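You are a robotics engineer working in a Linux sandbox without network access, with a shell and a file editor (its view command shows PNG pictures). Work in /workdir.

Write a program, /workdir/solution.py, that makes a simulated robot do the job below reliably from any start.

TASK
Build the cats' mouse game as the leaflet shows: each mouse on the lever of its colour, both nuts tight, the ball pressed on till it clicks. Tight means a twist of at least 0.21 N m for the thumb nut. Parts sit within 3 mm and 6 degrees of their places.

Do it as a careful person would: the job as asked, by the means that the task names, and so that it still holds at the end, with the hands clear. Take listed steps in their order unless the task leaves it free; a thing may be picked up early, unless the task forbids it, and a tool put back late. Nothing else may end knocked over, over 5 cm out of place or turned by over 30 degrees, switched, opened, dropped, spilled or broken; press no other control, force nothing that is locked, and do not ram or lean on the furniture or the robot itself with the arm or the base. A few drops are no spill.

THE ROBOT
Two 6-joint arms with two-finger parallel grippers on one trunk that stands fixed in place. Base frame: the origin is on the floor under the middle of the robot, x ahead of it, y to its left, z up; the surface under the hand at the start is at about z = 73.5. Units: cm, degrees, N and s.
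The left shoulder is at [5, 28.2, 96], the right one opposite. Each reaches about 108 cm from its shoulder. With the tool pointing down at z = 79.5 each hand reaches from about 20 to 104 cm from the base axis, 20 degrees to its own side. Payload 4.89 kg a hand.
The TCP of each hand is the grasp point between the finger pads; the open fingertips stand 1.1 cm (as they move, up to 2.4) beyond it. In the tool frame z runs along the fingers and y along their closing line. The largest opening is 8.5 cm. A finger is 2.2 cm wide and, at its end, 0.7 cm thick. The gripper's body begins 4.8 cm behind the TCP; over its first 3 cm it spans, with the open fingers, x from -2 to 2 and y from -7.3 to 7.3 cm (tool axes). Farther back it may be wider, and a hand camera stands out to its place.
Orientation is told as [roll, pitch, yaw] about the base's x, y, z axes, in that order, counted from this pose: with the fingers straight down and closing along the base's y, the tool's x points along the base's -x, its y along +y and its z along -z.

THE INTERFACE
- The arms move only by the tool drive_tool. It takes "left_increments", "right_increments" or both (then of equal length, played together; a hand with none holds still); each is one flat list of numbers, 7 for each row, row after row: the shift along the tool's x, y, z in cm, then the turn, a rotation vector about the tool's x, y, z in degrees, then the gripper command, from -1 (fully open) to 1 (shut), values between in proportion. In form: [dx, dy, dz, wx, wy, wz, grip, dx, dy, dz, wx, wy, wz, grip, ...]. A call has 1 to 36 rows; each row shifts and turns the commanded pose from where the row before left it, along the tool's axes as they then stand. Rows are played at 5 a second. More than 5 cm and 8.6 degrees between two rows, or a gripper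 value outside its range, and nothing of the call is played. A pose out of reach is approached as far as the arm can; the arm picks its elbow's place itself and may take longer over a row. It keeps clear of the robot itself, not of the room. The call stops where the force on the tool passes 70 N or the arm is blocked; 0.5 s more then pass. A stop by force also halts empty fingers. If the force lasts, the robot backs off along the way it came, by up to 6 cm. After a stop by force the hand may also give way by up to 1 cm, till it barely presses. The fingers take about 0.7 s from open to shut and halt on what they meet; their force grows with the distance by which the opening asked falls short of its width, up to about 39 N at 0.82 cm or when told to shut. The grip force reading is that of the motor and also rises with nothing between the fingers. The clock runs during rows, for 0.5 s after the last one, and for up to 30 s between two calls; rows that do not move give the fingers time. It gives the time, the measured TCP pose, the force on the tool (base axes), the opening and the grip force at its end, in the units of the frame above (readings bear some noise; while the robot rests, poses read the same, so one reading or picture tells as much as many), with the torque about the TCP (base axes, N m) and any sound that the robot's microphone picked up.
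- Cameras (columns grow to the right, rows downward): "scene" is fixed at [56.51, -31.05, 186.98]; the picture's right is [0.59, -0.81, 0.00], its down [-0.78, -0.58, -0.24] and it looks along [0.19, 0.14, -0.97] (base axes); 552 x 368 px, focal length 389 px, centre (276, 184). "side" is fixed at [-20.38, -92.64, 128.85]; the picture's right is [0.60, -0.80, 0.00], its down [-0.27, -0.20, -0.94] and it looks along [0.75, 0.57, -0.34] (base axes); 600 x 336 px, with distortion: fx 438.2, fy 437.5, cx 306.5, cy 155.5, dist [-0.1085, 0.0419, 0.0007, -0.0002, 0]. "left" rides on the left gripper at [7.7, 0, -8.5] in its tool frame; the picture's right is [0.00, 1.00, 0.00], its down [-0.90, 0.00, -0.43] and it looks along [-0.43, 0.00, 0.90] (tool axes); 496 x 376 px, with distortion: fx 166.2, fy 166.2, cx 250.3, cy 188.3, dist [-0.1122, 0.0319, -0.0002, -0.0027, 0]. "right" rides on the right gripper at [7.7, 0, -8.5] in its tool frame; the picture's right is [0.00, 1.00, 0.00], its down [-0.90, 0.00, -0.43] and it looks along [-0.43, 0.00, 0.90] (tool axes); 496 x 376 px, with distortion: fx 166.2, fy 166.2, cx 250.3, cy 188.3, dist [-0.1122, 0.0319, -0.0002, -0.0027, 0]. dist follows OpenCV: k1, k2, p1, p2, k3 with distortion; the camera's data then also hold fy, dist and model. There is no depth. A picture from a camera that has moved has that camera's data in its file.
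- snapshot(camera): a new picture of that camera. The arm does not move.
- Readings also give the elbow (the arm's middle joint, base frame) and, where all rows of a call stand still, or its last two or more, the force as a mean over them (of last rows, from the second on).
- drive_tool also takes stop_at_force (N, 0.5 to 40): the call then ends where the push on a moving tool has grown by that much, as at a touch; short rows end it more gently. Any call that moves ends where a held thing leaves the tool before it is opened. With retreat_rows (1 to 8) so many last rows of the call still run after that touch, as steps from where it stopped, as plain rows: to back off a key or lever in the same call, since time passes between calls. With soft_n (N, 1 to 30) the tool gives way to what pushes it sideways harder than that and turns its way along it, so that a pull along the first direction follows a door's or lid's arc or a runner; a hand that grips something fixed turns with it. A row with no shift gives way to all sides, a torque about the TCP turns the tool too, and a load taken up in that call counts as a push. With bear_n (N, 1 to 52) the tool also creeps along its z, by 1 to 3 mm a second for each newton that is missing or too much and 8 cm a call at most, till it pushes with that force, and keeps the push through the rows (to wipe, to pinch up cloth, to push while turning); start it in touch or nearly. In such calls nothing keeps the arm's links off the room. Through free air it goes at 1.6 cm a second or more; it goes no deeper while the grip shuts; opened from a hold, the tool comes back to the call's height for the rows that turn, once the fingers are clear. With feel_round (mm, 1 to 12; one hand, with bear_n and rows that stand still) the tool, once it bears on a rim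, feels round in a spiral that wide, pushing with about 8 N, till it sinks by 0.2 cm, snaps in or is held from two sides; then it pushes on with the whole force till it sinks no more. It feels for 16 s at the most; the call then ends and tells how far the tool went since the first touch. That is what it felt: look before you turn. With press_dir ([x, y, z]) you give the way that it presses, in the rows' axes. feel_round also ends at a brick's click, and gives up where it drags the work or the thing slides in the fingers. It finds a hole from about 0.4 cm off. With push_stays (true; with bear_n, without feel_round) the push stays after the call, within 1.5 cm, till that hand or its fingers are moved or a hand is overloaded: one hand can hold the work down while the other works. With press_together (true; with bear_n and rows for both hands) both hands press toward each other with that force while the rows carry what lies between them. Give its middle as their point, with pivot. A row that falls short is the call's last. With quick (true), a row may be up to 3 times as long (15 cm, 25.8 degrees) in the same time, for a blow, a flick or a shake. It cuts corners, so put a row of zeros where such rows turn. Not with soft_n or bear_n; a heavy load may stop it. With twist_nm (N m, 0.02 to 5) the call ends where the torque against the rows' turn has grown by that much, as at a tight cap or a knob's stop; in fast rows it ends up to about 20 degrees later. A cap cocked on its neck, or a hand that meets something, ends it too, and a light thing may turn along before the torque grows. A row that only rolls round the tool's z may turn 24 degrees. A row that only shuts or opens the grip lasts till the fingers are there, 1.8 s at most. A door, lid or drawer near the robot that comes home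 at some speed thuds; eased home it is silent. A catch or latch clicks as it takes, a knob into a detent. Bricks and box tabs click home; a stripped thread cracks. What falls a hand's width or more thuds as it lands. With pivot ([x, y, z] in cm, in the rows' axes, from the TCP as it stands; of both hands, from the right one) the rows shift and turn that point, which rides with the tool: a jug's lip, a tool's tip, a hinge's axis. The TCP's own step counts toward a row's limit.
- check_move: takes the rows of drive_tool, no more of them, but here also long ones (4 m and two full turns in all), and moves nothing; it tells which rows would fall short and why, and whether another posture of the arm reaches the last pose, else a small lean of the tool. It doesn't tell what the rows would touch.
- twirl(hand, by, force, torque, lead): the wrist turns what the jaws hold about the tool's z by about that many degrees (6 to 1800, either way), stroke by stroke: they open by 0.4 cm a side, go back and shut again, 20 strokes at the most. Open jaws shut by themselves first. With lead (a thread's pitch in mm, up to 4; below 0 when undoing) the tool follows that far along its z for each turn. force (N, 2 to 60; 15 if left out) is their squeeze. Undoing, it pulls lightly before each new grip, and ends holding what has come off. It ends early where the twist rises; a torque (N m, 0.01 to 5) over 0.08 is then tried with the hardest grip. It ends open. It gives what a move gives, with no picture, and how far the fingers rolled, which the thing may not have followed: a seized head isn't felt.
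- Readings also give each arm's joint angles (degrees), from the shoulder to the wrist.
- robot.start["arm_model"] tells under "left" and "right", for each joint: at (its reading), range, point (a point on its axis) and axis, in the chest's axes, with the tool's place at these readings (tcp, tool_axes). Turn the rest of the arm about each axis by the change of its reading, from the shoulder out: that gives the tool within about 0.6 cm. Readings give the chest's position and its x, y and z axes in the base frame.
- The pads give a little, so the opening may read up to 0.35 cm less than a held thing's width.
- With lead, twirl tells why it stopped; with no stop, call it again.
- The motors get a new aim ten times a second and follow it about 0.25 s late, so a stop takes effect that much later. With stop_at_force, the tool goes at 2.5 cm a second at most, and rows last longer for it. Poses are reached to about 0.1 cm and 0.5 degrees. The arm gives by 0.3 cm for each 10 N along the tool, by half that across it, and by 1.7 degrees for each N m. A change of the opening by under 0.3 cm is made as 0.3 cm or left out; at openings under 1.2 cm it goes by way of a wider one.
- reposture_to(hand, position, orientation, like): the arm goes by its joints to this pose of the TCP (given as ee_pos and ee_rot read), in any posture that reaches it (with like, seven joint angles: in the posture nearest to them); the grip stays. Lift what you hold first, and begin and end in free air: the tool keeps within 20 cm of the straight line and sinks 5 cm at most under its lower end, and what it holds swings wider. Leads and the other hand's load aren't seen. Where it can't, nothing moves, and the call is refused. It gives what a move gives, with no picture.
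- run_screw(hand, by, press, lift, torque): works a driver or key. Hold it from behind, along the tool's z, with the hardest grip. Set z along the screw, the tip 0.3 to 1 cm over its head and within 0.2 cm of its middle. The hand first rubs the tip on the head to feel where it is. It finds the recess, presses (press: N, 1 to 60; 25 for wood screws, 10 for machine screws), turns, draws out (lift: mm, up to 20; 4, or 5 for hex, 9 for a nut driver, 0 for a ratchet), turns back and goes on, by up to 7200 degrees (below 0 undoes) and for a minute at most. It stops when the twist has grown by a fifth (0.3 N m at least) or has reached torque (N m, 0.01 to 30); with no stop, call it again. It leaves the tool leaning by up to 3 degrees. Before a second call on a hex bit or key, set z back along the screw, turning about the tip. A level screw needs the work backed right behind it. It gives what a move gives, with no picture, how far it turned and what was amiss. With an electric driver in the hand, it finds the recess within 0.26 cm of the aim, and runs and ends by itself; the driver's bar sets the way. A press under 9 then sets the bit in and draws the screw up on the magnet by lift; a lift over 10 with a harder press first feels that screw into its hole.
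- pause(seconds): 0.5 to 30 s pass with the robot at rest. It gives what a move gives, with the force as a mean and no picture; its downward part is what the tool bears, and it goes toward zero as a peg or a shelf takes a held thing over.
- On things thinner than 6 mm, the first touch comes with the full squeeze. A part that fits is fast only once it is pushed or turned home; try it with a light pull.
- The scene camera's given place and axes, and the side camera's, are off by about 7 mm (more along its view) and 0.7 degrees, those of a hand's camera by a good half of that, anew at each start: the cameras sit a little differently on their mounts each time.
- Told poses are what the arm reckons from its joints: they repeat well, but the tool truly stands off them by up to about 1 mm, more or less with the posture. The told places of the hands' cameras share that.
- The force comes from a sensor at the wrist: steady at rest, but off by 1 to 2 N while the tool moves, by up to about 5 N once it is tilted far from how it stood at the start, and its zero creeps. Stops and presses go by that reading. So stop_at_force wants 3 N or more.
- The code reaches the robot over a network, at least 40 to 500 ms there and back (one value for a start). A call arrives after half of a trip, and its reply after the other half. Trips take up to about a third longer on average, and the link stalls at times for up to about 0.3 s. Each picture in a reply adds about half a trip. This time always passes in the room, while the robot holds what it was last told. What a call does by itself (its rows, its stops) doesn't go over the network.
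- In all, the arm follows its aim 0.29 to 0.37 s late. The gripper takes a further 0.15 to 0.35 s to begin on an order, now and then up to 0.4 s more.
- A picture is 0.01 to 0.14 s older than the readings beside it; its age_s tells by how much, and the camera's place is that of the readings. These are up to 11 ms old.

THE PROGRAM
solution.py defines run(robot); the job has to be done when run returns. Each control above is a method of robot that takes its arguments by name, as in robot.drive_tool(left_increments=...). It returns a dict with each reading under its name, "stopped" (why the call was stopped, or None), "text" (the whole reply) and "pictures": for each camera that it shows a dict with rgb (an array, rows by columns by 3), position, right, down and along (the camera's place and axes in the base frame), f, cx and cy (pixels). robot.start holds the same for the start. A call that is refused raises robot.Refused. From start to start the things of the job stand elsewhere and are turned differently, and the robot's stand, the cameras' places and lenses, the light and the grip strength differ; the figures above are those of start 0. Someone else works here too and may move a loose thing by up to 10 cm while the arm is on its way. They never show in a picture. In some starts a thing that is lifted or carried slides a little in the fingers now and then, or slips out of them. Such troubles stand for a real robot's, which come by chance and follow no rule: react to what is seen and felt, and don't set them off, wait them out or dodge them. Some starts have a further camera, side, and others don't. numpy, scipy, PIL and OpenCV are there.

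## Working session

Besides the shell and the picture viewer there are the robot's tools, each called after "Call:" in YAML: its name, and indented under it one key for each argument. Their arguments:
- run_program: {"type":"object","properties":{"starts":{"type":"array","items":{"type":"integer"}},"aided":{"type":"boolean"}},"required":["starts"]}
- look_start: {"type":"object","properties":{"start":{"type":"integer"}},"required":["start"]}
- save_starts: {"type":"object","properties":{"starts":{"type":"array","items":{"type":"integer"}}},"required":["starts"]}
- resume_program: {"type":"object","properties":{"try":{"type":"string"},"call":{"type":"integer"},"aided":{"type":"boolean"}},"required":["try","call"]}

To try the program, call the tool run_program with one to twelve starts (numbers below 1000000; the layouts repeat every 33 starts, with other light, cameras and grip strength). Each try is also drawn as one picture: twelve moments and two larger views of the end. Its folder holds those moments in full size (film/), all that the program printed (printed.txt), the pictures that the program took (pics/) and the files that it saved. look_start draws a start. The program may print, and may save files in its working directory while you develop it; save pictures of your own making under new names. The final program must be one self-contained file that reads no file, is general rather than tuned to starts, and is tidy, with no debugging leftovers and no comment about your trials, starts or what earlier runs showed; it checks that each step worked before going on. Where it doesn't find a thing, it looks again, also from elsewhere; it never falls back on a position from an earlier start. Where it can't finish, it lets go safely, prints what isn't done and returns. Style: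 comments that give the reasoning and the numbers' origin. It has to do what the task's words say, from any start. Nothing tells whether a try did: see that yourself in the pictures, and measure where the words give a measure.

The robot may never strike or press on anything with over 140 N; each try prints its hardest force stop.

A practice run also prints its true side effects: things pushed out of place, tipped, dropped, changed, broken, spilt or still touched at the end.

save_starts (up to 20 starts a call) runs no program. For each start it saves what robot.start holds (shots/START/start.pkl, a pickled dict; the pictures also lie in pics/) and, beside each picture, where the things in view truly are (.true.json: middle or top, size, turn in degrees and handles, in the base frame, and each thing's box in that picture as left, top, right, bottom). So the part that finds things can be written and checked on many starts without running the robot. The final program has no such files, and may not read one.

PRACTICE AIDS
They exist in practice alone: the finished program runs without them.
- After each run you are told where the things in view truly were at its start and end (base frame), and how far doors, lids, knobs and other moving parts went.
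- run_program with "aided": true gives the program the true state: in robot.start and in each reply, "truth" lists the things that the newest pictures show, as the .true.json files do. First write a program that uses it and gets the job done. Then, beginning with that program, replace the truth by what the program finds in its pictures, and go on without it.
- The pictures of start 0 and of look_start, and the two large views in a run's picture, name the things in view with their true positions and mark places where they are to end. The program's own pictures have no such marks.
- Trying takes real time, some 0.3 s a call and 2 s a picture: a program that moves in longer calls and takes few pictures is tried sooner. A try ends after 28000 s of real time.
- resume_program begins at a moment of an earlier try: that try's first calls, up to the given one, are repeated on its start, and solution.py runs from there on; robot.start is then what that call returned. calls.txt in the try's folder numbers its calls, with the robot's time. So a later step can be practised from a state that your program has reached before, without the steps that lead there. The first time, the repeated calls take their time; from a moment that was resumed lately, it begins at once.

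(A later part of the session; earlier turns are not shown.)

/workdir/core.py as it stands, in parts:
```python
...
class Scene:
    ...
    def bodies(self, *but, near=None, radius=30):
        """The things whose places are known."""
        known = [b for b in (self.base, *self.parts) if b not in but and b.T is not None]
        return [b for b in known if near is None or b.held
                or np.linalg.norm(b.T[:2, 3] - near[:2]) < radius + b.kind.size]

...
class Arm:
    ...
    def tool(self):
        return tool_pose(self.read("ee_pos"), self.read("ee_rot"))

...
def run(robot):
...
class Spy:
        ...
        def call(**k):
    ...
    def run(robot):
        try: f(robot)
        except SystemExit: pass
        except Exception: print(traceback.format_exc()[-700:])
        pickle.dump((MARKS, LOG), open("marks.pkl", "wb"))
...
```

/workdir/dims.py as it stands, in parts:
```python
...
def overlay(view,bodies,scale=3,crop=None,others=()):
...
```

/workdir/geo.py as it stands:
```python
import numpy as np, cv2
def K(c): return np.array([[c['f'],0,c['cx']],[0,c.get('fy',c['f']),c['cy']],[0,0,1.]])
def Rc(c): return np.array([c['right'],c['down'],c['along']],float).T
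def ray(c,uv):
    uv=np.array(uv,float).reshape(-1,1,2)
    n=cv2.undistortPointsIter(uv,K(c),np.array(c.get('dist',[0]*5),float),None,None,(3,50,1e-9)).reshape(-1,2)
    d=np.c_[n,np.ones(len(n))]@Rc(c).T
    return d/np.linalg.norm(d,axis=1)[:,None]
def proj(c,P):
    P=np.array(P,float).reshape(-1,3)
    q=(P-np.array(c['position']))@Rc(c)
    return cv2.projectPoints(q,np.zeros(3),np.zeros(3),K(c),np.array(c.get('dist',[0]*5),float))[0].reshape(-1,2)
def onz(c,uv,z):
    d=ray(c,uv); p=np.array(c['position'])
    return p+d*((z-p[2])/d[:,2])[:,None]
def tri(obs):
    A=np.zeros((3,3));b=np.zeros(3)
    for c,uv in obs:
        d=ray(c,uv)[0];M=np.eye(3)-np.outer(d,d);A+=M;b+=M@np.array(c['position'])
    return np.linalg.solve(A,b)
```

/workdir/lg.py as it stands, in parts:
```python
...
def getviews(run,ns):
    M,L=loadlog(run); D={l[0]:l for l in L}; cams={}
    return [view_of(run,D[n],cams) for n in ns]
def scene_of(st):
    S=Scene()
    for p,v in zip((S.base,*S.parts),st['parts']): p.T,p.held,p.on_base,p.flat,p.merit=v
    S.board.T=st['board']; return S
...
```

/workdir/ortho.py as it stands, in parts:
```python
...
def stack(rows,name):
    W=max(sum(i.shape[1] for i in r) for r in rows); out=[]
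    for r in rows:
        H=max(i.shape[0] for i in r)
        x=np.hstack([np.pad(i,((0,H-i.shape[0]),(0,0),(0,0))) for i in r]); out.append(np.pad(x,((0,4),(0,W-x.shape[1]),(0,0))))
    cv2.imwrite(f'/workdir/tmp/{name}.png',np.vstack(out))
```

Call:
run_program:
  starts: [0,4,14,31]
  aided: true

```text
start 0: the program ran to its end; ended at 1352 s after 766 calls; force stops 0; side effects: none; picture: runs/016_start0/film.png
truly, at the start (base frame, cm): beech base middle [88.7, -18.0, 83.8], turned -90.0 degrees; red lever middle [91.0, 13.8, 75.7], turned -90.0 degrees; red mouse middle [62.5, -34.4, 74.8], turned -85.0 degrees; yellow lever middle [91.0, 6.3, 75.7], turned -90.0 degrees; yellow mouse middle [79.3, 16.4, 76.6], turned 163.0 degrees; green lever middle [91.0, -42.3, 75.7], turned -90.0 degrees; green mouse middle [64.3, -48.7, 75.7], turned 166.0 degrees; blue lever middle [92.0, -50.1, 75.7], turned 102.0 degrees; blue mouse middle [79.6, 30.4, 75.7], turned -68.0 degrees; keeper bar middle [88.0, 21.5, 75.0], turned 0.0 degrees; back wall middle [88.0, -57.5, 77.1], turned 0.0 degrees; side block middle [63.5, 12.3, 76.7], turned 120.0 degrees; side block middle [74.4, -0.2, 77.1], turned 0.0 degrees; cheese lid middle [72.1, -18.6, 75.0], turned -90.0 degrees; beige sisal drum middle [72.0, 15.8, 76.4], turned -180.0 degrees; teal sisal drum middle [63.2, -55.9, 75.5], turned 96.0 degrees
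truly, at the end (base frame, cm): beech base middle [82.2, -18.2, 83.8], turned -90.0 degrees; red lever middle [80.5, -6.3, 78.6], turned -91.0 degrees; red mouse middle [86.7, -6.4, 80.7], turned -92.0 degrees; yellow lever middle [80.6, -11.2, 78.6], turned -90.0 degrees; yellow mouse middle [79.3, 16.4, 76.6], turned 163.0 degrees; green lever middle [80.6, -16.2, 78.6], turned -90.0 degrees; green mouse middle [64.3, -48.7, 75.7], turned 166.0 degrees; blue lever middle [80.5, -21.3, 78.6], turned -90.0 degrees; blue mouse middle [79.6, 30.4, 75.7], turned -68.0 degrees; keeper bar middle [79.2, -13.7, 79.7], turned -90.0 degrees; back wall middle [88.0, -57.5, 77.1], turned 0.0 degrees; side block middle [63.5, 12.3, 76.7], turned 120.0 degrees; side block middle [88.1, 31.8, 76.2], turned 0.0 degrees; cheese lid middle [78.1, -78.3, 74.1], turned -180.0 degrees; beige sisal drum middle [72.0, 15.8, 76.4], turned -180.0 degrees; teal sisal drum middle [63.2, -55.9, 75.5], turned 96.0 degrees
Setback: the yellow mouse was not found.
Setback: the yellow mouse was not found.
Setback: the yellow mouse was not found.
Setback: the fingers have no room at the yellow mouse.
Setback: there is no way to bring the yellow mouse to its place.
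Traceback (most recent call last):
  File "solution.py", line 1859, in run
    try: f(robot)
         ~^^^^^^^
  File "solution.py", line 1800, in run
    builder.persist(builder.build_in, step)
    ~~~~~~~~~~~~~~~^^^^^^^^^^^^^^^^^^^^^^^^
  File "solution.py", line 1790, in persist
    raise Setback("there were too many setbacks")
<run_path>.Setback: there were too many setbacks

start 4: the program ran to its end; ended at 2215 s after 883 calls; force stops 0; side effects: none; picture: runs/016_start4/film.png
truly, at the start (base frame, cm): beech base middle [88.7, 2.0, 83.8], turned -90.0 degrees; red lever middle [91.0, 33.8, 75.7], turned -90.0 degrees; red mouse middle [78.2, -22.3, 76.6], turned -90.0 degrees; yellow lever middle [91.0, 26.3, 75.7], turned -90.0 degrees; yellow mouse middle [81.0, 46.1, 76.6], turned -17.0 degrees; green lever middle [91.0, -22.3, 75.7], turned -90.0 degrees; green mouse middle [71.3, -40.3, 76.6], turned -119.0 degrees; blue lever middle [91.0, -29.8, 75.7], turned -90.0 degrees; blue mouse middle [75.5, 46.6, 76.6], turned 126.0 degrees; keeper bar middle [88.0, 41.5, 75.0], turned 0.0 degrees; back wall middle [90.0, -34.7, 77.1], turned -3.0 degrees; side block middle [61.4, -12.9, 74.7], turned -165.0 degrees; side block middle [74.4, 19.8, 77.1], turned 0.0 degrees; cheese lid middle [72.1, 1.4, 75.0], turned -90.0 degrees; beige sisal drum middle [65.1, 36.8, 76.1], turned -158.0 degrees; teal sisal drum middle [67.9, -24.6, 76.4], turned 94.0 degrees
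truly, at the end (base frame, cm): beech base middle [80.0, 1.8, 83.8], turned -90.0 degrees; red lever middle [78.2, 13.8, 78.6], turned -90.0 degrees; red mouse middle [84.4, 13.8, 80.7], turned -88.0 degrees; yellow lever middle [78.3, 8.8, 78.6], turned -90.0 degrees; yellow mouse middle [84.4, 8.7, 80.7], turned -89.0 degrees; green lever middle [78.3, 3.8, 78.6], turned -90.0 degrees; green mouse middle [84.4, 3.7, 80.7], turned -90.0 degrees; blue lever middle [78.3, -1.2, 78.6], turned -90.0 degrees; blue mouse middle [84.5, -1.2, 80.7], turned -89.0 degrees; keeper bar middle [76.9, 6.2, 79.7], turned -90.0 degrees; back wall middle [88.5, 6.4, 78.6], turned 90.0 degrees; side block middle [84.5, -4.9, 78.6], turned -89.0 degrees; side block middle [84.4, 17.6, 78.6], turned -90.0 degrees; cheese lid middle [84.4, 6.4, 82.0], turned -90.0 degrees; beige sisal drum middle [78.0, -12.2, 85.9], turned 171.0 degrees; teal sisal drum middle [78.0, -12.3, 81.9], turned 116.0 degrees
Setback: the pink ball does not sit in its place.
Setback: the pink ball is caught.
Setback: the pink ball was not found.
Setback: the pink ball was not found.
Setback: the pink ball was not found.
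Traceback (most recent call last):
  File "solution.py", line 1859, in run
    try: f(robot)
         ~^^^^^^^
  File "solution.py", line 1800, in run
    builder.persist(builder.build_in, step)
    ~~~~~~~~~~~~~~~^^^^^^^^^^^^^^^^^^^^^^^^
  File "solution.py", line 1790, in persist
    raise Setback("there were too many setbacks")
<run_path>.Setback: there were too many setbacks

start 14: the program ran to its end; ended at 1223 s after 543 calls; force stops 0; side effects: none; picture: runs/016_start14/film.png
truly, at the start (base frame, cm): beech base middle [93.7, -8.0, 83.8], turned -90.0 degrees; red lever middle [96.0, 23.8, 75.7], turned -90.0 degrees; red mouse middle [68.2, -21.9, 75.7], turned -7.0 degrees; yellow lever middle [96.0, 16.3, 75.7], turned -90.0 degrees; yellow mouse middle [68.9, 16.7, 75.7], turned 147.0 degrees; green lever middle [96.0, -32.3, 75.7], turned -90.0 degrees; green mouse middle [67.9, -39.9, 74.8], turned 89.0 degrees; blue lever middle [96.0, -39.8, 75.7], turned -90.0 degrees; blue mouse middle [83.2, 16.3, 76.6], turned -90.0 degrees; keeper bar middle [93.3, 36.8, 75.0], turned -21.0 degrees; back wall middle [103.4, -46.3, 77.1], turned 7.0 degrees; side block middle [69.0, -6.9, 76.7], turned -129.0 degrees; side block middle [79.4, 9.8, 77.1], turned 0.0 degrees; cheese lid middle [77.1, -8.6, 75.0], turned -90.0 degrees; beige sisal drum middle [75.8, 43.9, 75.5], turned 83.0 degrees; teal sisal drum middle [68.7, -48.6, 75.5], turned -15.0 degrees
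truly, at the end (base frame, cm): beech base middle [78.5, -7.9, 83.7], turned -90.0 degrees; red lever middle [76.8, 4.0, 78.5], turned -90.0 degrees; red mouse middle [82.9, 4.0, 80.7], turned -89.0 degrees; yellow lever middle [76.9, -0.9, 78.5], turned -91.0 degrees; yellow mouse middle [83.1, -1.1, 80.7], turned -91.0 degrees; green lever middle [76.8, -6.0, 78.5], turned -90.0 degrees; green mouse middle [82.9, -5.9, 80.7], turned -90.0 degrees; blue lever middle [76.9, -11.0, 78.5], turned -90.0 degrees; blue mouse middle [83.1, -11.0, 80.7], turned -90.0 degrees; keeper bar middle [75.5, -3.5, 79.6], turned -90.0 degrees; back wall middle [87.1, -3.6, 79.1], turned 90.0 degrees; side block middle [83.1, -14.8, 78.6], turned 90.0 degrees; side block middle [83.0, 7.8, 78.6], turned -90.0 degrees; cheese lid middle [83.1, -3.5, 82.0], turned -90.0 degrees; beige sisal drum middle [75.8, 43.9, 75.5], turned 83.0 degrees; teal sisal drum middle [68.7, -48.6, 75.5], turned -15.0 degrees
Setback: the cheese lid is not where it was.
Setback: a nut did not get tight.
Setback: the fingers have no room at the brass nut.
Setback: the fingers have no room at the brass nut.
Setback: the fingers have no room at the brass nut.
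Setback: the fingers have no room at the brass nut.
Traceback (most recent call last):
  File "solution.py", line 1859, in run
    try: f(robot)
         ~^^^^^^^
  File "solution.py", line 1800, in run
    builder.persist(builder.build_in, step)
    ~~~~~~~~~~~~~~~^^^^^^^^^^^^^^^^^^^^^^^^
  File "solution.py", line 1790, in persist
    raise Setback("there were too many setbacks")
<run_path>.Setback: there were too many setbacks

start 31: the program ran to its end; ended at 1420 s after 739 calls; force stops 0; side effects: none; picture: runs/016_start31/film.png
truly, at the start (base frame, cm): beech base middle [93.7, 2.0, 83.8], turned -90.0 degrees; red lever middle [96.0, 33.8, 75.7], turned -90.0 degrees; red mouse middle [68.3, -5.1, 75.7], turned -33.0 degrees; yellow lever middle [96.0, 26.3, 75.7], turned -90.0 degrees; yellow mouse middle [69.4, 24.9, 75.7], turned -82.0 degrees; green lever middle [96.0, -22.3, 75.7], turned -90.0 degrees; green mouse middle [81.2, -31.7, 76.6], turned 97.0 degrees; blue lever middle [96.0, -29.8, 75.7], turned -90.0 degrees; blue mouse middle [88.5, 46.5, 76.6], turned -2.0 degrees; keeper bar middle [93.0, 41.5, 75.0], turned 0.0 degrees; back wall middle [93.0, -37.5, 77.1], turned 0.0 degrees; side block middle [69.0, 11.2, 76.7], turned -106.0 degrees; side block middle [79.4, 19.8, 77.1], turned 0.0 degrees; cheese lid middle [77.1, 1.4, 75.0], turned -90.0 degrees; beige sisal drum middle [76.0, 28.0, 76.4], turned -90.0 degrees; teal sisal drum middle [73.3, -22.9, 76.4], turned -111.0 degrees
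truly, at the end (base frame, cm): beech base middle [79.9, 1.8, 83.8], turned -90.0 degrees; red lever middle [78.3, 13.8, 78.6], turned -90.0 degrees; red mouse middle [84.5, 13.9, 80.7], turned -86.0 degrees; yellow lever middle [78.3, 8.9, 78.6], turned -90.0 degrees; yellow mouse middle [69.4, 24.9, 75.7], turned -82.0 degrees; green lever middle [78.3, 3.8, 78.6], turned -90.0 degrees; green mouse middle [81.2, -31.7, 76.6], turned 97.0 degrees; blue lever middle [78.2, -1.1, 78.6], turned -90.0 degrees; blue mouse middle [88.5, 46.5, 76.6], turned -2.0 degrees; keeper bar middle [77.0, 6.3, 79.7], turned -90.0 degrees; back wall middle [93.0, -37.5, 77.1], turned 0.0 degrees; side block middle [70.7, 61.8, 76.2], turned -90.0 degrees; side block middle [82.7, 55.9, 76.2], turned 75.0 degrees; cheese lid middle [92.8, -56.1, 74.1], turned -165.0 degrees; beige sisal drum middle [76.0, 28.0, 76.4], turned -90.0 degrees; teal sisal drum middle [73.3, -22.9, 76.4], turned -111.0 degrees
Setback: the yellow mouse was not found.
Setback: the yellow mouse was not gripped as planned.
Setback: the yellow mouse was not gripped as planned.
Setback: the yellow mouse is not where it was.
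Setback: the yellow mouse is not where it was.
Traceback (most recent call last):
  File "solution.py", line 1859, in run
    try: f(robot)
         ~^^^^^^^
  File "solution.py", line 1800, in run
    builder.persist(builder.build_in, step)
    ~~~~~~~~~~~~~~~^^^^^^^^^^^^^^^^^^^^^^^^
  File "solution.py", line 1790, in persist
    raise Setback("there were too many setbacks")
<run_path>.Setback: there were too many setbacks
```

```bash
cd /workdir; tail -n 22 runs/016_start4/log.txt | cut -c1-300; echo; grep -n "twirl\|  nut" runs/016_start4/log.txt | cut -c1-220; echo; sed -n '/wall/,$p' runs/016_start14/log.txt | cut -c1-250 | head -60
```

```text
[601]    seated [0.41 0.19 0.05] [-0.5  -1.47 -0.19] sup 0.45 0.76 base [79.88  1.83 74.37] -0.42
[605]    seated [ 0.42 -0.25  0.01] [ 1.76 -1.01 -0.11] sup 0.22 0.76 base [79.92  1.86 74.38] -0.35
[605] SETBACK the pink ball does not sit in its place
[610] base [79.96  2.   74.45] -0.09 [0.73]
[615] plan pink ball [ 78.51 -12.69  94.85] merit 0.80 lean 23 flat False None
[618] take pink ball right angles [ -0.68  23.9  -45.57] shift [ 0.02 -0.   -0.07] 0.8deg merit 0.87
[621]    width 2.48 4.0 off [-0.2  -0.04  0.05] [-0.31  0.11  0.43] F [-3.1  1.8  4. ] None
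[625] SETBACK the pink ball is caught
[630] base [80.    1.79 74.44] 0.2 [0.85]
[665] base [80.01  1.76 74.43] 0.02 [0.71]
[695] base [80.02  1.81 74.44] 0.01 [0.69]
[695] SETBACK the pink ball was not found
[700] base [79.99  1.77 74.44] 0.14 [0.84]
[729] base [80.03  1.79 74.42] 0.03 [0.69]
[759] base [80.05  1.81 74.41] -0.09 [0.66]
[789] base [80.02  1.75 74.43] -0.01 [0.72]
[789] SETBACK the pink ball was not found
[794] base [79.99  1.8  74.44] 0.14 [0.85]
[823] base [80.02  1.8  74.42] -0.05 [0.67]
[853] base [80.05  1.8  74.4 ] -0.17 [0.68]
[883] base [80.04  1.8  74.4 ] -0.1 [0.67]
[883] SETBACK the pink ball was not found

140:[419]    twirl [-0.06 -0.05  0.19] [  -0.9    0.2 -159.5] ['fingers rolled: 1060.0', 'strokes: 7']
141:[421]    nut [ 4.55 15.81  9.31] 0.76 [0.1  0.14 0.14]
142:[423]    twirl [-0.16  0.06 -0.19] [  -0.4   -0.7 -159.8] ['fingers rolled: 1060.0', 'strokes: 7']
143:[425]    nut [ 4.52 15.83  8.92] 0.75 [0.08 0.05 0.09]
144:[427]    twirl [-0.1  -0.03 -0.18] [0.  1.1 3.9] ['fingers rolled: 39.0', 'strokes: 2', 'stopped: the twist at the wrist rose to the torque asked for']
153:[448]    twirl [ 0.02 -0.02  0.2 ] [  -0.4    0.2 -129.9] ['fingers rolled: 1030.0', 'strokes: 7']
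154:[450]    nut [ 4.45 -6.73  9.42] 0.83 [-0.1   0.02  0.18]
155:[452]    twirl [-0.05 -0.01 -0.16] [   0.7    0.6 -129.9] ['fingers rolled: 1030.0', 'strokes: 7']
156:[454]    nut [ 4.4  -6.74  9.14] 0.75 [-0.04 -0.    0.32]
157:[456]    twirl [ 0.02  0.06 -0.26] [  -0.2   -0.1 -119.7] ['fingers rolled: 80.0', 'strokes: 3', 'stopped: the twist at the wrist rose to the torque asked for']

[372] ===== step ('wall', 'white') t=764
[376] plan white wall [103.34 -46.26  77.13] merit 0.87 lean 0 flat True 2.8
[379] take white wall right angles [ -0.54 -14.87   7.16] shift [-0.01 -0.03  0.  ] 0.4deg merit 0.96
[382]    width 1.58 1.6 off [ 0.03 -0.05  0.02] [-0.03  0.13  0.14] F [-0.8 -0.3  2.3] None
[384]    line up [-0.18 -0.2  -1.45] [0.92 0.03 0.35] held [-0.05  0.03 -0.12] [0.38 1.25 0.17] base -0.04 [-0.25 -0.18  0.03] sup [0.72 0.87]
[386]    line up [0.14 0.06 0.49] [-0.06 -0.55  0.79] held [-0.06  0.03 -0.12] [0.37 1.22 0.18] base 0.3 [-0.51 -0.83  0.46] sup [0.59 0.81]
[388]    line up [-0.1  -0.09 -0.47] [ 0.62  0.9  -0.63] held [-0.04  0.02 -0.12] [0.35 1.39 0.23] base -0.07 [0.21 0.21 0.06] sup [0.69 0.86]
[390]    line up [0.06 0.05 0.37] [-0.16 -0.97  0.29] held [-0.03  0.03 -0.14] [0.38 1.25 0.17] base 0.21 [-0.19 -0.57  0.21] sup [0.55 0.85]
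[392]    lower 4 [-0.01  0.11  0.51] F [-0.6  0.2 -0.8] M [-0.04 -0.06 -0.05] True
[393]    lower 10 [-0.08  0.1   0.  ] F [-2.8  1.1  6.5] M [-0.36  0.03 -0.08] False
[396]    seated [ 0.06 -0.34  0.48] [-1.47 -0.61  0.02] sup 0.72 0.71 base [78.51 -7.89 74.21] 0.27
[400]    seated [ 0.1  -0.34  0.21] [-1.97 -0.78  0.24] sup 0.86 0.72 base [78.61 -7.91 74.36] -0.03
[400] ===== step ('lid', 'cheese') t=812
[404] plan cheese lid [ 90.71 -68.34  74.11] merit 0.91 lean 0 flat True 0.4
[407] take cheese lid right angles [0.15 0.23 0.03] shift [-0.    0.01  0.01] 0.2deg merit 0.96
[410]    width 5.62 5.6 off [ 0.12 -0.   -0.05] [0.15 0.33 0.17] F [-0.1  0.6  0.1] None
[412]    line up [-0.15 -0.05 -1.46] [ 0.17 -0.03  0.4 ] held [ 0.07  0.04 -0.28] [0.27 0.18 0.26] base 0.0 [-0.   -0.34  0.01] sup [0.76 0.61]
[414]    line up [ 0.02 -0.07 -0.06] [ 0.14  0.11 -0.28] held [ 0.07  0.03 -0.28] [0.36 0.17 0.28] base -0.07 [-0.03 -0.27 -0.17] sup [0.76 0.63]
[416]    lower 4 [ 0.1  -0.02  0.19] F [-0.7  0.6 -0.5] M [-0.06 -0.02 -0.01] True
[419]    seated [ 0.01 -0.01 -0.02] [-0.03 -0.52  0.15] sup 0.87 0.85 base [78.63 -8.   74.4 ] -0.1
[419] ===== step ('nut', 'brass') t=850
[424] plan brass nut [81.84 23.73 75.09] merit 0.92 lean 0 flat True 0.0
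[427] take brass nut left angles [-0.02 -0.03  0.  ] shift [0.02 0.04 0.02] 0.0deg merit 0.93
[430]    width 2.77 2.8 off [0.01 0.03 0.05] [-0.18  0.17 -0.  ] F [ 0.1 -0.8  1.4] None
[432]    line up [-0.21 -0.03 -1.58] [ 0.46 -0.   -0.05] held [-0.05  0.04 -0.05] [ 0.1  -0.19  0.  ] base 0.05 [ 0.09 -0.41 -0.08] sup [0.83 0.72]
[434]    line up [ 0.02 -0.02 -0.17] [ 0.1   0.06 -0.03] held [-0.04  0.04 -0.05] [ 0.1  -0.22  0.  ] base -0.12 [ 0.11 -0.13 -0.06] sup [0.93 0.76]
[436]    lower 4 [-0.01  0.06  0.73] F [-0.2  0.   2.1] M [ 0.   -0.06  0.01] True
[437]    twirl [-0.05  0.08  0.27] [  -0.3    1.  -169.9] ['fingers rolled: 1070.0', 'strokes: 7']
[439]    nut [ 4.39 15.8   9.5 ] 0.8 [-0.06 -0.01  0.27]
[441]    twirl [-0.16  0.18 -0.14] [  -0.4    0.8 -169.7] ['fingers rolled: 1070.0', 'strokes: 7']
[443]    nut [ 4.47 15.78  9.08] 0.73 [ 0.04 -0.06  0.24]
[445]    twirl [-0.08  0.1  -0.15] [ 0.2 -0.1 16.3] ['fingers rolled: 32.0', 'strokes: 2', 'stopped: the twist at the wrist rose to the torque asked for']
[448]    seated [-0.    0.   -0.04] [ 0.6  -0.13  0.01] sup 0.80 0.86 base [78.58 -7.91 74.43] 0.08
[448] ===== step ('nut', 'brass') t=1047
[453] plan brass nut [ 75.71 -49.82  75.08] merit 0.92 lean 0 flat True 0.0
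[456] take brass nut right angles [ 0.   -0.01 -0.  ] shift [0.03 0.04 0.02] 0.0deg merit 0.84
[459]    width 2.81 2.8 off [-0.09  0.02  0.07] [-0.   -0.01 -0.  ] F [ 0.  -0.1  0.5] None
[461]    line up [-0.23 -0.05 -1.35] [ 0.17 -0.04 -0.09] held [-0.07  0.01 -0.09] [ 0.06 -0.39  0.  ] base -0.04 [ 0.06 -0.42  0.01] sup [0.78 0.74]
[463]    line up [ 0.   -0.06  0.05] [ 0.17 -0.1  -0.11] held [-0.06  0.02 -0.09] [ 0.07 -0.34  0.  ] base -0.03 [ 0.04 -0.41 -0.  ] sup [0.78 0.77]
[465]    lower 4 [-0.03 -0.01  0.85] F [-0.5  0.3  0.8] M [-0.03 -0.07  0.01] True
[466]    twirl [-0.05  0.06  0.54] [ 0.4  0.  39.5] ['fingers rolled: 140.0', 'strokes: 2', 'stopped: the grip shut on nothing']
[468]    nut [ 4.3  -6.78  9.39] 0.54 [-0.02  0.04 -0.41]
[470]    twirl [0.09 0.13 0.59] [ 0.4  0.  -0.2] ['fingers rolled: 0.0', 'strokes: 0', 'stopped: the jaws are shut, and hold nothing']
[472]    nut [ 4.47 -6.81  9.39] 0.5 [ 0.02 -0.06 -0.45]
[474]    twirl [0.21 0.1  0.57] [ 0.4  0.  -0.2] ['fingers rolled: 0.0', 'strokes: 0', 'stopped: the jaws are shut, and hold nothing']
[476]    nut [ 4.65 -6.81  9.34] 0.42 [ 0.05 -0.03 -0.47]
[477] SETBACK a nut did not get tight
[481] base [78.57 -7.93 74.4 ] -0.09 [0.84]
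[515] base [78.55 -7.94 74.36] 0.07 [0.79]
[519] SETBACK the fingers have no room at the brass nut
[523] base [78.54 -7.91 74.38] -0.05 [0.86]
[527] SETBACK the fingers have no room at the brass nut
[531] base [78.55 -7.9  74.37] -0.06 [0.85]
[535] SETBACK the fingers have no room at the brass nut
[539] base [78.56 -7.9  74.38] -0.03 [0.86]
[543] SETBACK the fingers have no room at the brass nut
```

```bash
cd /workdir && sed -n '/step (.ball/,/SETBACK/p' runs/016_start4/log.txt | cut -c1-300; cat > o2.py <<'EOF'
"""o2.py run:call[:x0,y0,x1,y1] ... (rows split by /) -> tmp/a.png ; suffix n = no overlay"""
from lg import *
from dims import overlay
from ortho import stack
rows=[[]]
for a in sys.argv[1:]:
    if a=='/': rows.append([]); continue
    f=a.split(':'); run=f[0] or run; raw=f[1].endswith('n'); n=int(f[1].rstrip('n'))
    crop=tuple(map(int,f[2].split(','))) if len(f)>2 else (110,30,390,300)
    v=getviews(run,[n])[0]; S=scene_of(v.state)
    im=np.ascontiguousarray(overlay(v,[] if raw else S.bodies(near=v.tool[:3,3],radius=25),min(560/(crop[2]-crop[0]),5),crop=crop)); cv2.putText(im,f'{run[4:]}:{n}',(3,15),0,.5,(255,255,255)); rows[-1].append(im)
stack(rows,'a')
EOF
python3 lg.py 016_start4 585 606 60 | cut -c1-200
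```

```text
[571] ===== step ('ball', 'pink') t=1619
[576] plan pink ball [ 81.83 -48.29  75.9 ] merit 0.78 lean 0 flat True 0.0
[579] take pink ball right angles [  0.06  -0.06 -15.  ] shift [ 0.01  0.01 -0.01] 0.1deg merit 0.95
[582]    width 2.52 4.0 off [0.05 0.01 0.11] [ 0.14  0.44 -0.1 ] F [ 0.9 -1.1  2.9] None
[584]    line up [ 0.21 -0.05 -1.38] [-0.04  0.52 -0.2 ] held [ 0.09  0.03 -0.04] [ 0.17  0.31 -0.14] base 0.03 [-0.16  0.25 -0.41] sup [0.7  0.64]
[586]    line up [-0.07 -0.    0.01] [-0.17  0.12  0.19] held [ 0.08  0.03 -0.03] [ 0.09 -0.07 -0.04] base 0.02 [-0.22  0.25 -0.62] sup [0.72 0.64]
[588]    lower 4 [ 0.01 -0.03  1.23] F [ 0.4 -1.   1.7] M [0.17 0.   0.  ] True
[588] ===== press ('', '') t=1658
[589]    press 12 [ 0.01 -0.02  1.23] [-0.9 -1.8 11.9] 2.52 []
[591]    press 20 [ 0.04 -0.01  1.22] [-2.4 -2.2 19.3] 2.52 []
[593]    press 28 [0.06 0.   1.22] [-3.5 -2.7 28.2] 2.52 []
[595]    press 36 [0.07 0.01 1.21] [-0.2 -2.9 35.7] 2.52 []
[597]    press 46 [ 0.25 -0.29  0.92] [ 3.4 -8.8 41.9] 2.56 []
[601]    seated [0.41 0.19 0.05] [-0.5  -1.47 -0.19] sup 0.45 0.76 base [79.88  1.83 74.37] -0.42
[605]    seated [ 0.42 -0.25  0.01] [ 1.76 -1.01 -0.11] sup 0.22 0.76 base [79.92  1.86 74.38] -0.35
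[605] SETBACK the pink ball does not sit in its place
585 drive r 2 [-0.2  -0.1   1.38 -0.1   0.52  0.2 ] {} t1654.4 [ 78.02 -12.01  97.67] [ 0.1  0.3 14.1] w 2.52 F [ 0.  -1.4  0.7]  
586 snap right
587 drive r 1 [ 0.07  0.02 -0.01  0.14  0.16 -0.19] {} t1656.5 [ 77.96 -12.07  97.68] [-0.1  0.7 14.6] w 2.52 F [ 0.5 -1.1  1.1]  
588 drive r 7 [-0.02 -0.    2.43  0.    0.    0.  ] {'stop_at_force': 4} t1658.3 [ 77.96 -12.08  96.88] [-0.1  0.6 14.5] w 2.52 F [ 0.4 -1.   1.7] stopped in row 5 (right hand): the force on the tool 
589 drive r 5 [0. 0. 0. 0. 0. 0.] {'bear_n': 12, 'press_dir': [np.float64(-0.01047178411624579), np.float64(0.0017452326684366168), np.float64(0.9999436463623113)]} t1660.4 [ 77.96 -12.07  96.88] [ 0.
590 snap right
591 drive r 5 [0. 0. 0. 0. 0. 0.] {'bear_n': 20, 'press_dir': [np.float64(-0.01047178411624579), np.float64(0.0017452326684366168), np.float64(0.9999436463623113)]} t1663.0 [ 77.99 -12.06  96.87] [ 0.
592 snap right
593 drive r 5 [0. 0. 0. 0. 0. 0.] {'bear_n': 28, 'press_dir': [np.float64(-0.01047178411624579), np.float64(0.0017452326684366168), np.float64(0.9999436463623113)]} t1665.6 [ 78.01 -12.05  96.87] [ 0.
594 snap right
595 drive r 5 [0. 0. 0. 0. 0. 0.] {'bear_n': 36, 'press_dir': [np.float64(-0.01047178411624579), np.float64(0.0017452326684366168), np.float64(0.9999436463623113)]} t1668.3 [ 78.02 -12.04  96.86] [ 0.
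596 snap right
597 drive r 5 [0. 0. 0. 0. 0. 0.] {'bear_n': 46, 'press_dir': [np.float64(0.00523596383141958), np.float64(1.0842021724855044e-19), np.float64(0.9999862922474267)]} t1670.9 [ 78.2  -12.34  96.57] [-0.
598 snap right
599 drive r 2 [0. 0. 0. 0. 0. 0.] {} t1674.3 [ 78.29 -12.33  96.5 ] [-0.4  0.  14.5] w 5.64 F [ 0.3 -0.4  1.1]  
600 drive r 4 [-0.03 -0.04 -5.   -0.    0.    0.  ] {} t1676.1 [ 78.02 -12.03  99.29] [-0.2  0.6 14.5] w 5.64 F [ 0.2 -0.6  0.9]  
601 snap right
602 drive r 16 [   1.05   -1.41   -1.75    0.35   -0.78 -105.5 ] {} t1681.2 [ 78.93 -13.84 100.95] [ -0.1   0.1 120.1] w 8.52 F [ 0.6 -0.9  1.1]  
603 snap right
604 drive r 30 [ -0.09   1.22   0.     0.     0.   240.  ] {} t1689.0 [ 78.93 -10.91 101.01] [   0.1    0.1 -120.2] w 8.52 F [ 0.2 -1.5  0.6]  
605 snap right
606 drive r 16 [ -14.91  -35.75   -4.95    0.      0.   -120.  ] {} t1694.3 [ 47.86 -46.03 105.84] [ 0.1 -0.2 -0.2] w 8.52 F [ 0.8 -0.8  0.6]  
```

```bash
cd /workdir && python3 o2.py 016_start4:574n:170,80,330,240 :579n:170,80,330,240 :586 / :590n :596n :598n / :601n :603n :605n
```

```text
(no output)
```

View /workdir/tmp/a.png

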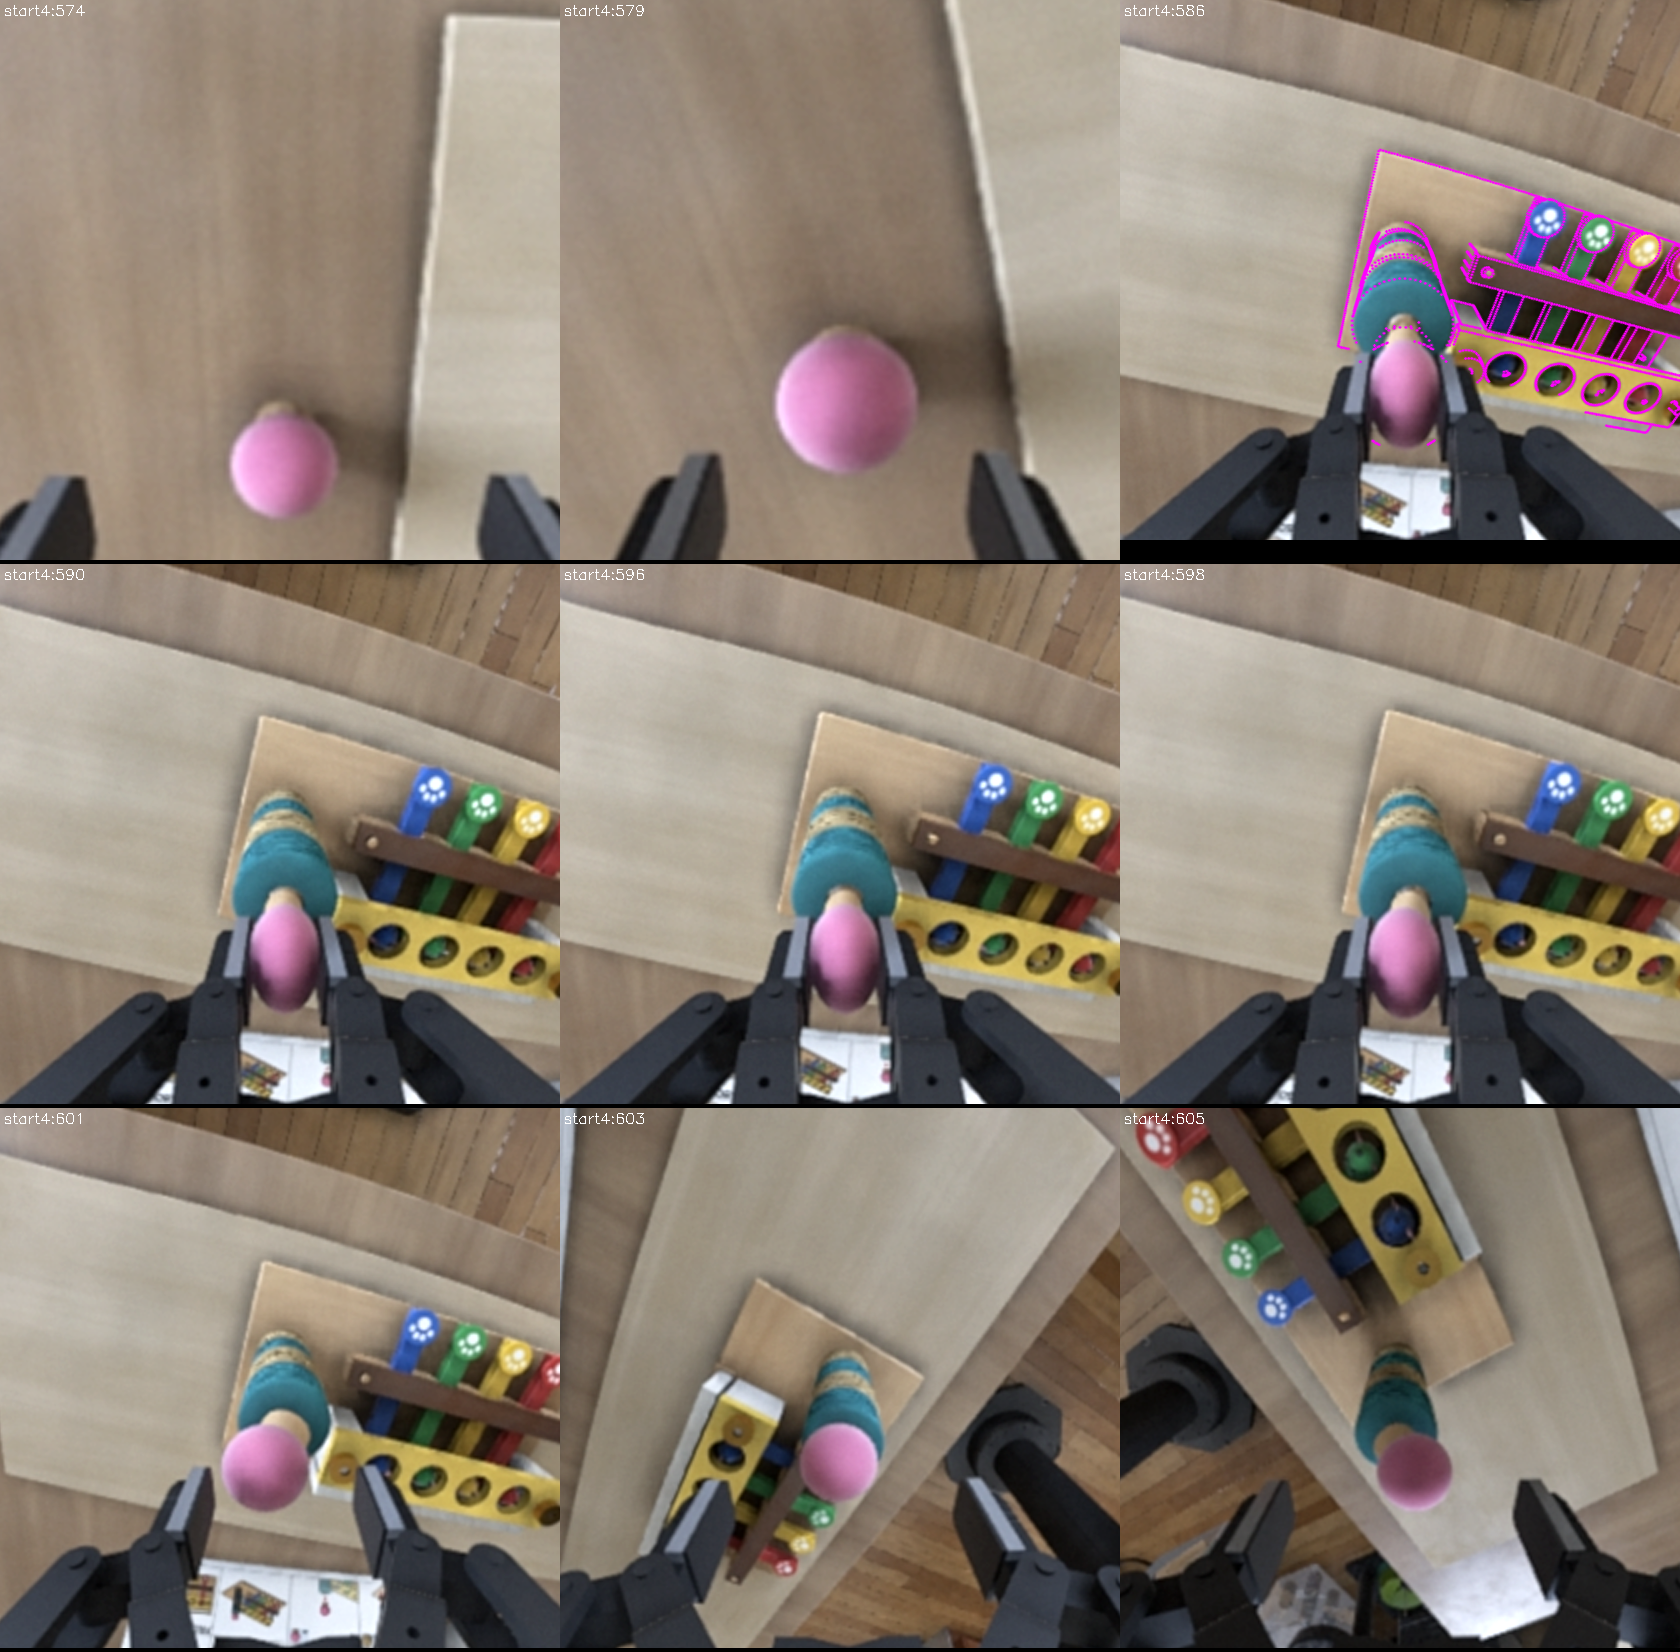

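```bash
cd /workdir && python3 o2.py 016_start14:384:60,0,440,330 :386:60,0,440,330 :400:60,0,440,330 / :463n:190,130,310,250 :468n:190,130,310,250 :519n:170,80,330,240; python3 lg.py 016_start14 518 519; python3 lg.py 016_start14 464 470 60 | cut -c1-200; python3 lg.py 016_start14 514 519 | cut -c1-100
```

```text
518 drive r 12 [  5.35  -4.54  -3.52  10.24 -13.84 -59.54] {} t1176.0 [ 97.66 -34.19  85.23] [-26.5 -14.5  63.6] w 8.5 F [-0.5 -1.   1.6]  
519 snap right
464 drive r 1 [-0.   -0.06 -0.05 -0.17 -0.1   0.11] {} t1078.4 [ 82.67 -14.86  87.24] [0. 0. 0.] w 2.81 F [-0.3  0.2 -0.2]  
465 drive r 6 [-0.01 -0.01  2.07  0.    0.    0.  ] {'stop_at_force': 4} t1080.0 [ 82.76 -14.82  86.42] [0. 0. 0.] w 2.81 F [-0.5  0.3  0.8] stopped in row 5 (right hand): the force on the tool change
466 twirl r 1 [0 0 0 0 0 0] {'hand': 'right', 'by': 1800, 'lead': 1.1, 'torque': 0.3} t1102.1 [ 82.74 -14.75  86.11] [ 0.4  0.  39.5] w 0.0 F [-0.3 -0.2  0.7] the grip shut on nothing 
467 drive r 5 [ 0.    0.    0.    0.1  -0.4  39.71] {} t1103.8 [ 82.73 -14.75  86.12] [ 0.4  0.  -0.2] w 0.0 F [-0.5  0.4 -0.3]  
468 snap right
469 drive r 1 [-0.14  0.07  0.    0.    0.    0.  ] {} t1105.0 [ 82.88 -14.68  86.15] [ 0.4  0.  -0.2] w 0.0 F [-0.9  0.7 -0.2]  
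470 twirl r 1 [0 0 0 0 0 0] {'hand': 'right', 'by': 1800, 'lead': 1.1, 'torque': 0.3} t1107.3 [ 82.88 -14.68  86.16] [ 0.4  0.  -0.2] w 0.0 F [-0.8  0.5 -0.2] the jaws are shut, and hold nothing 
514 drive r 6 [  0. -16.   0.   0.   0.   0.] {} t1168.3 [ 79.88 -62.06  99.06] [-0.1  0.2 -0.1] w 8
515 snap right
516 drive r 12 [-19.44  34.56  18.82   0.   -15.     0.  ] {} t1172.5 [101.55 -27.62  82.45] [ -0.2 
517 snap right
518 drive r 12 [  5.35  -4.54  -3.52  10.24 -13.84 -59.54] {} t1176.0 [ 97.66 -34.19  85.23] [-26.5 
519 snap right
```

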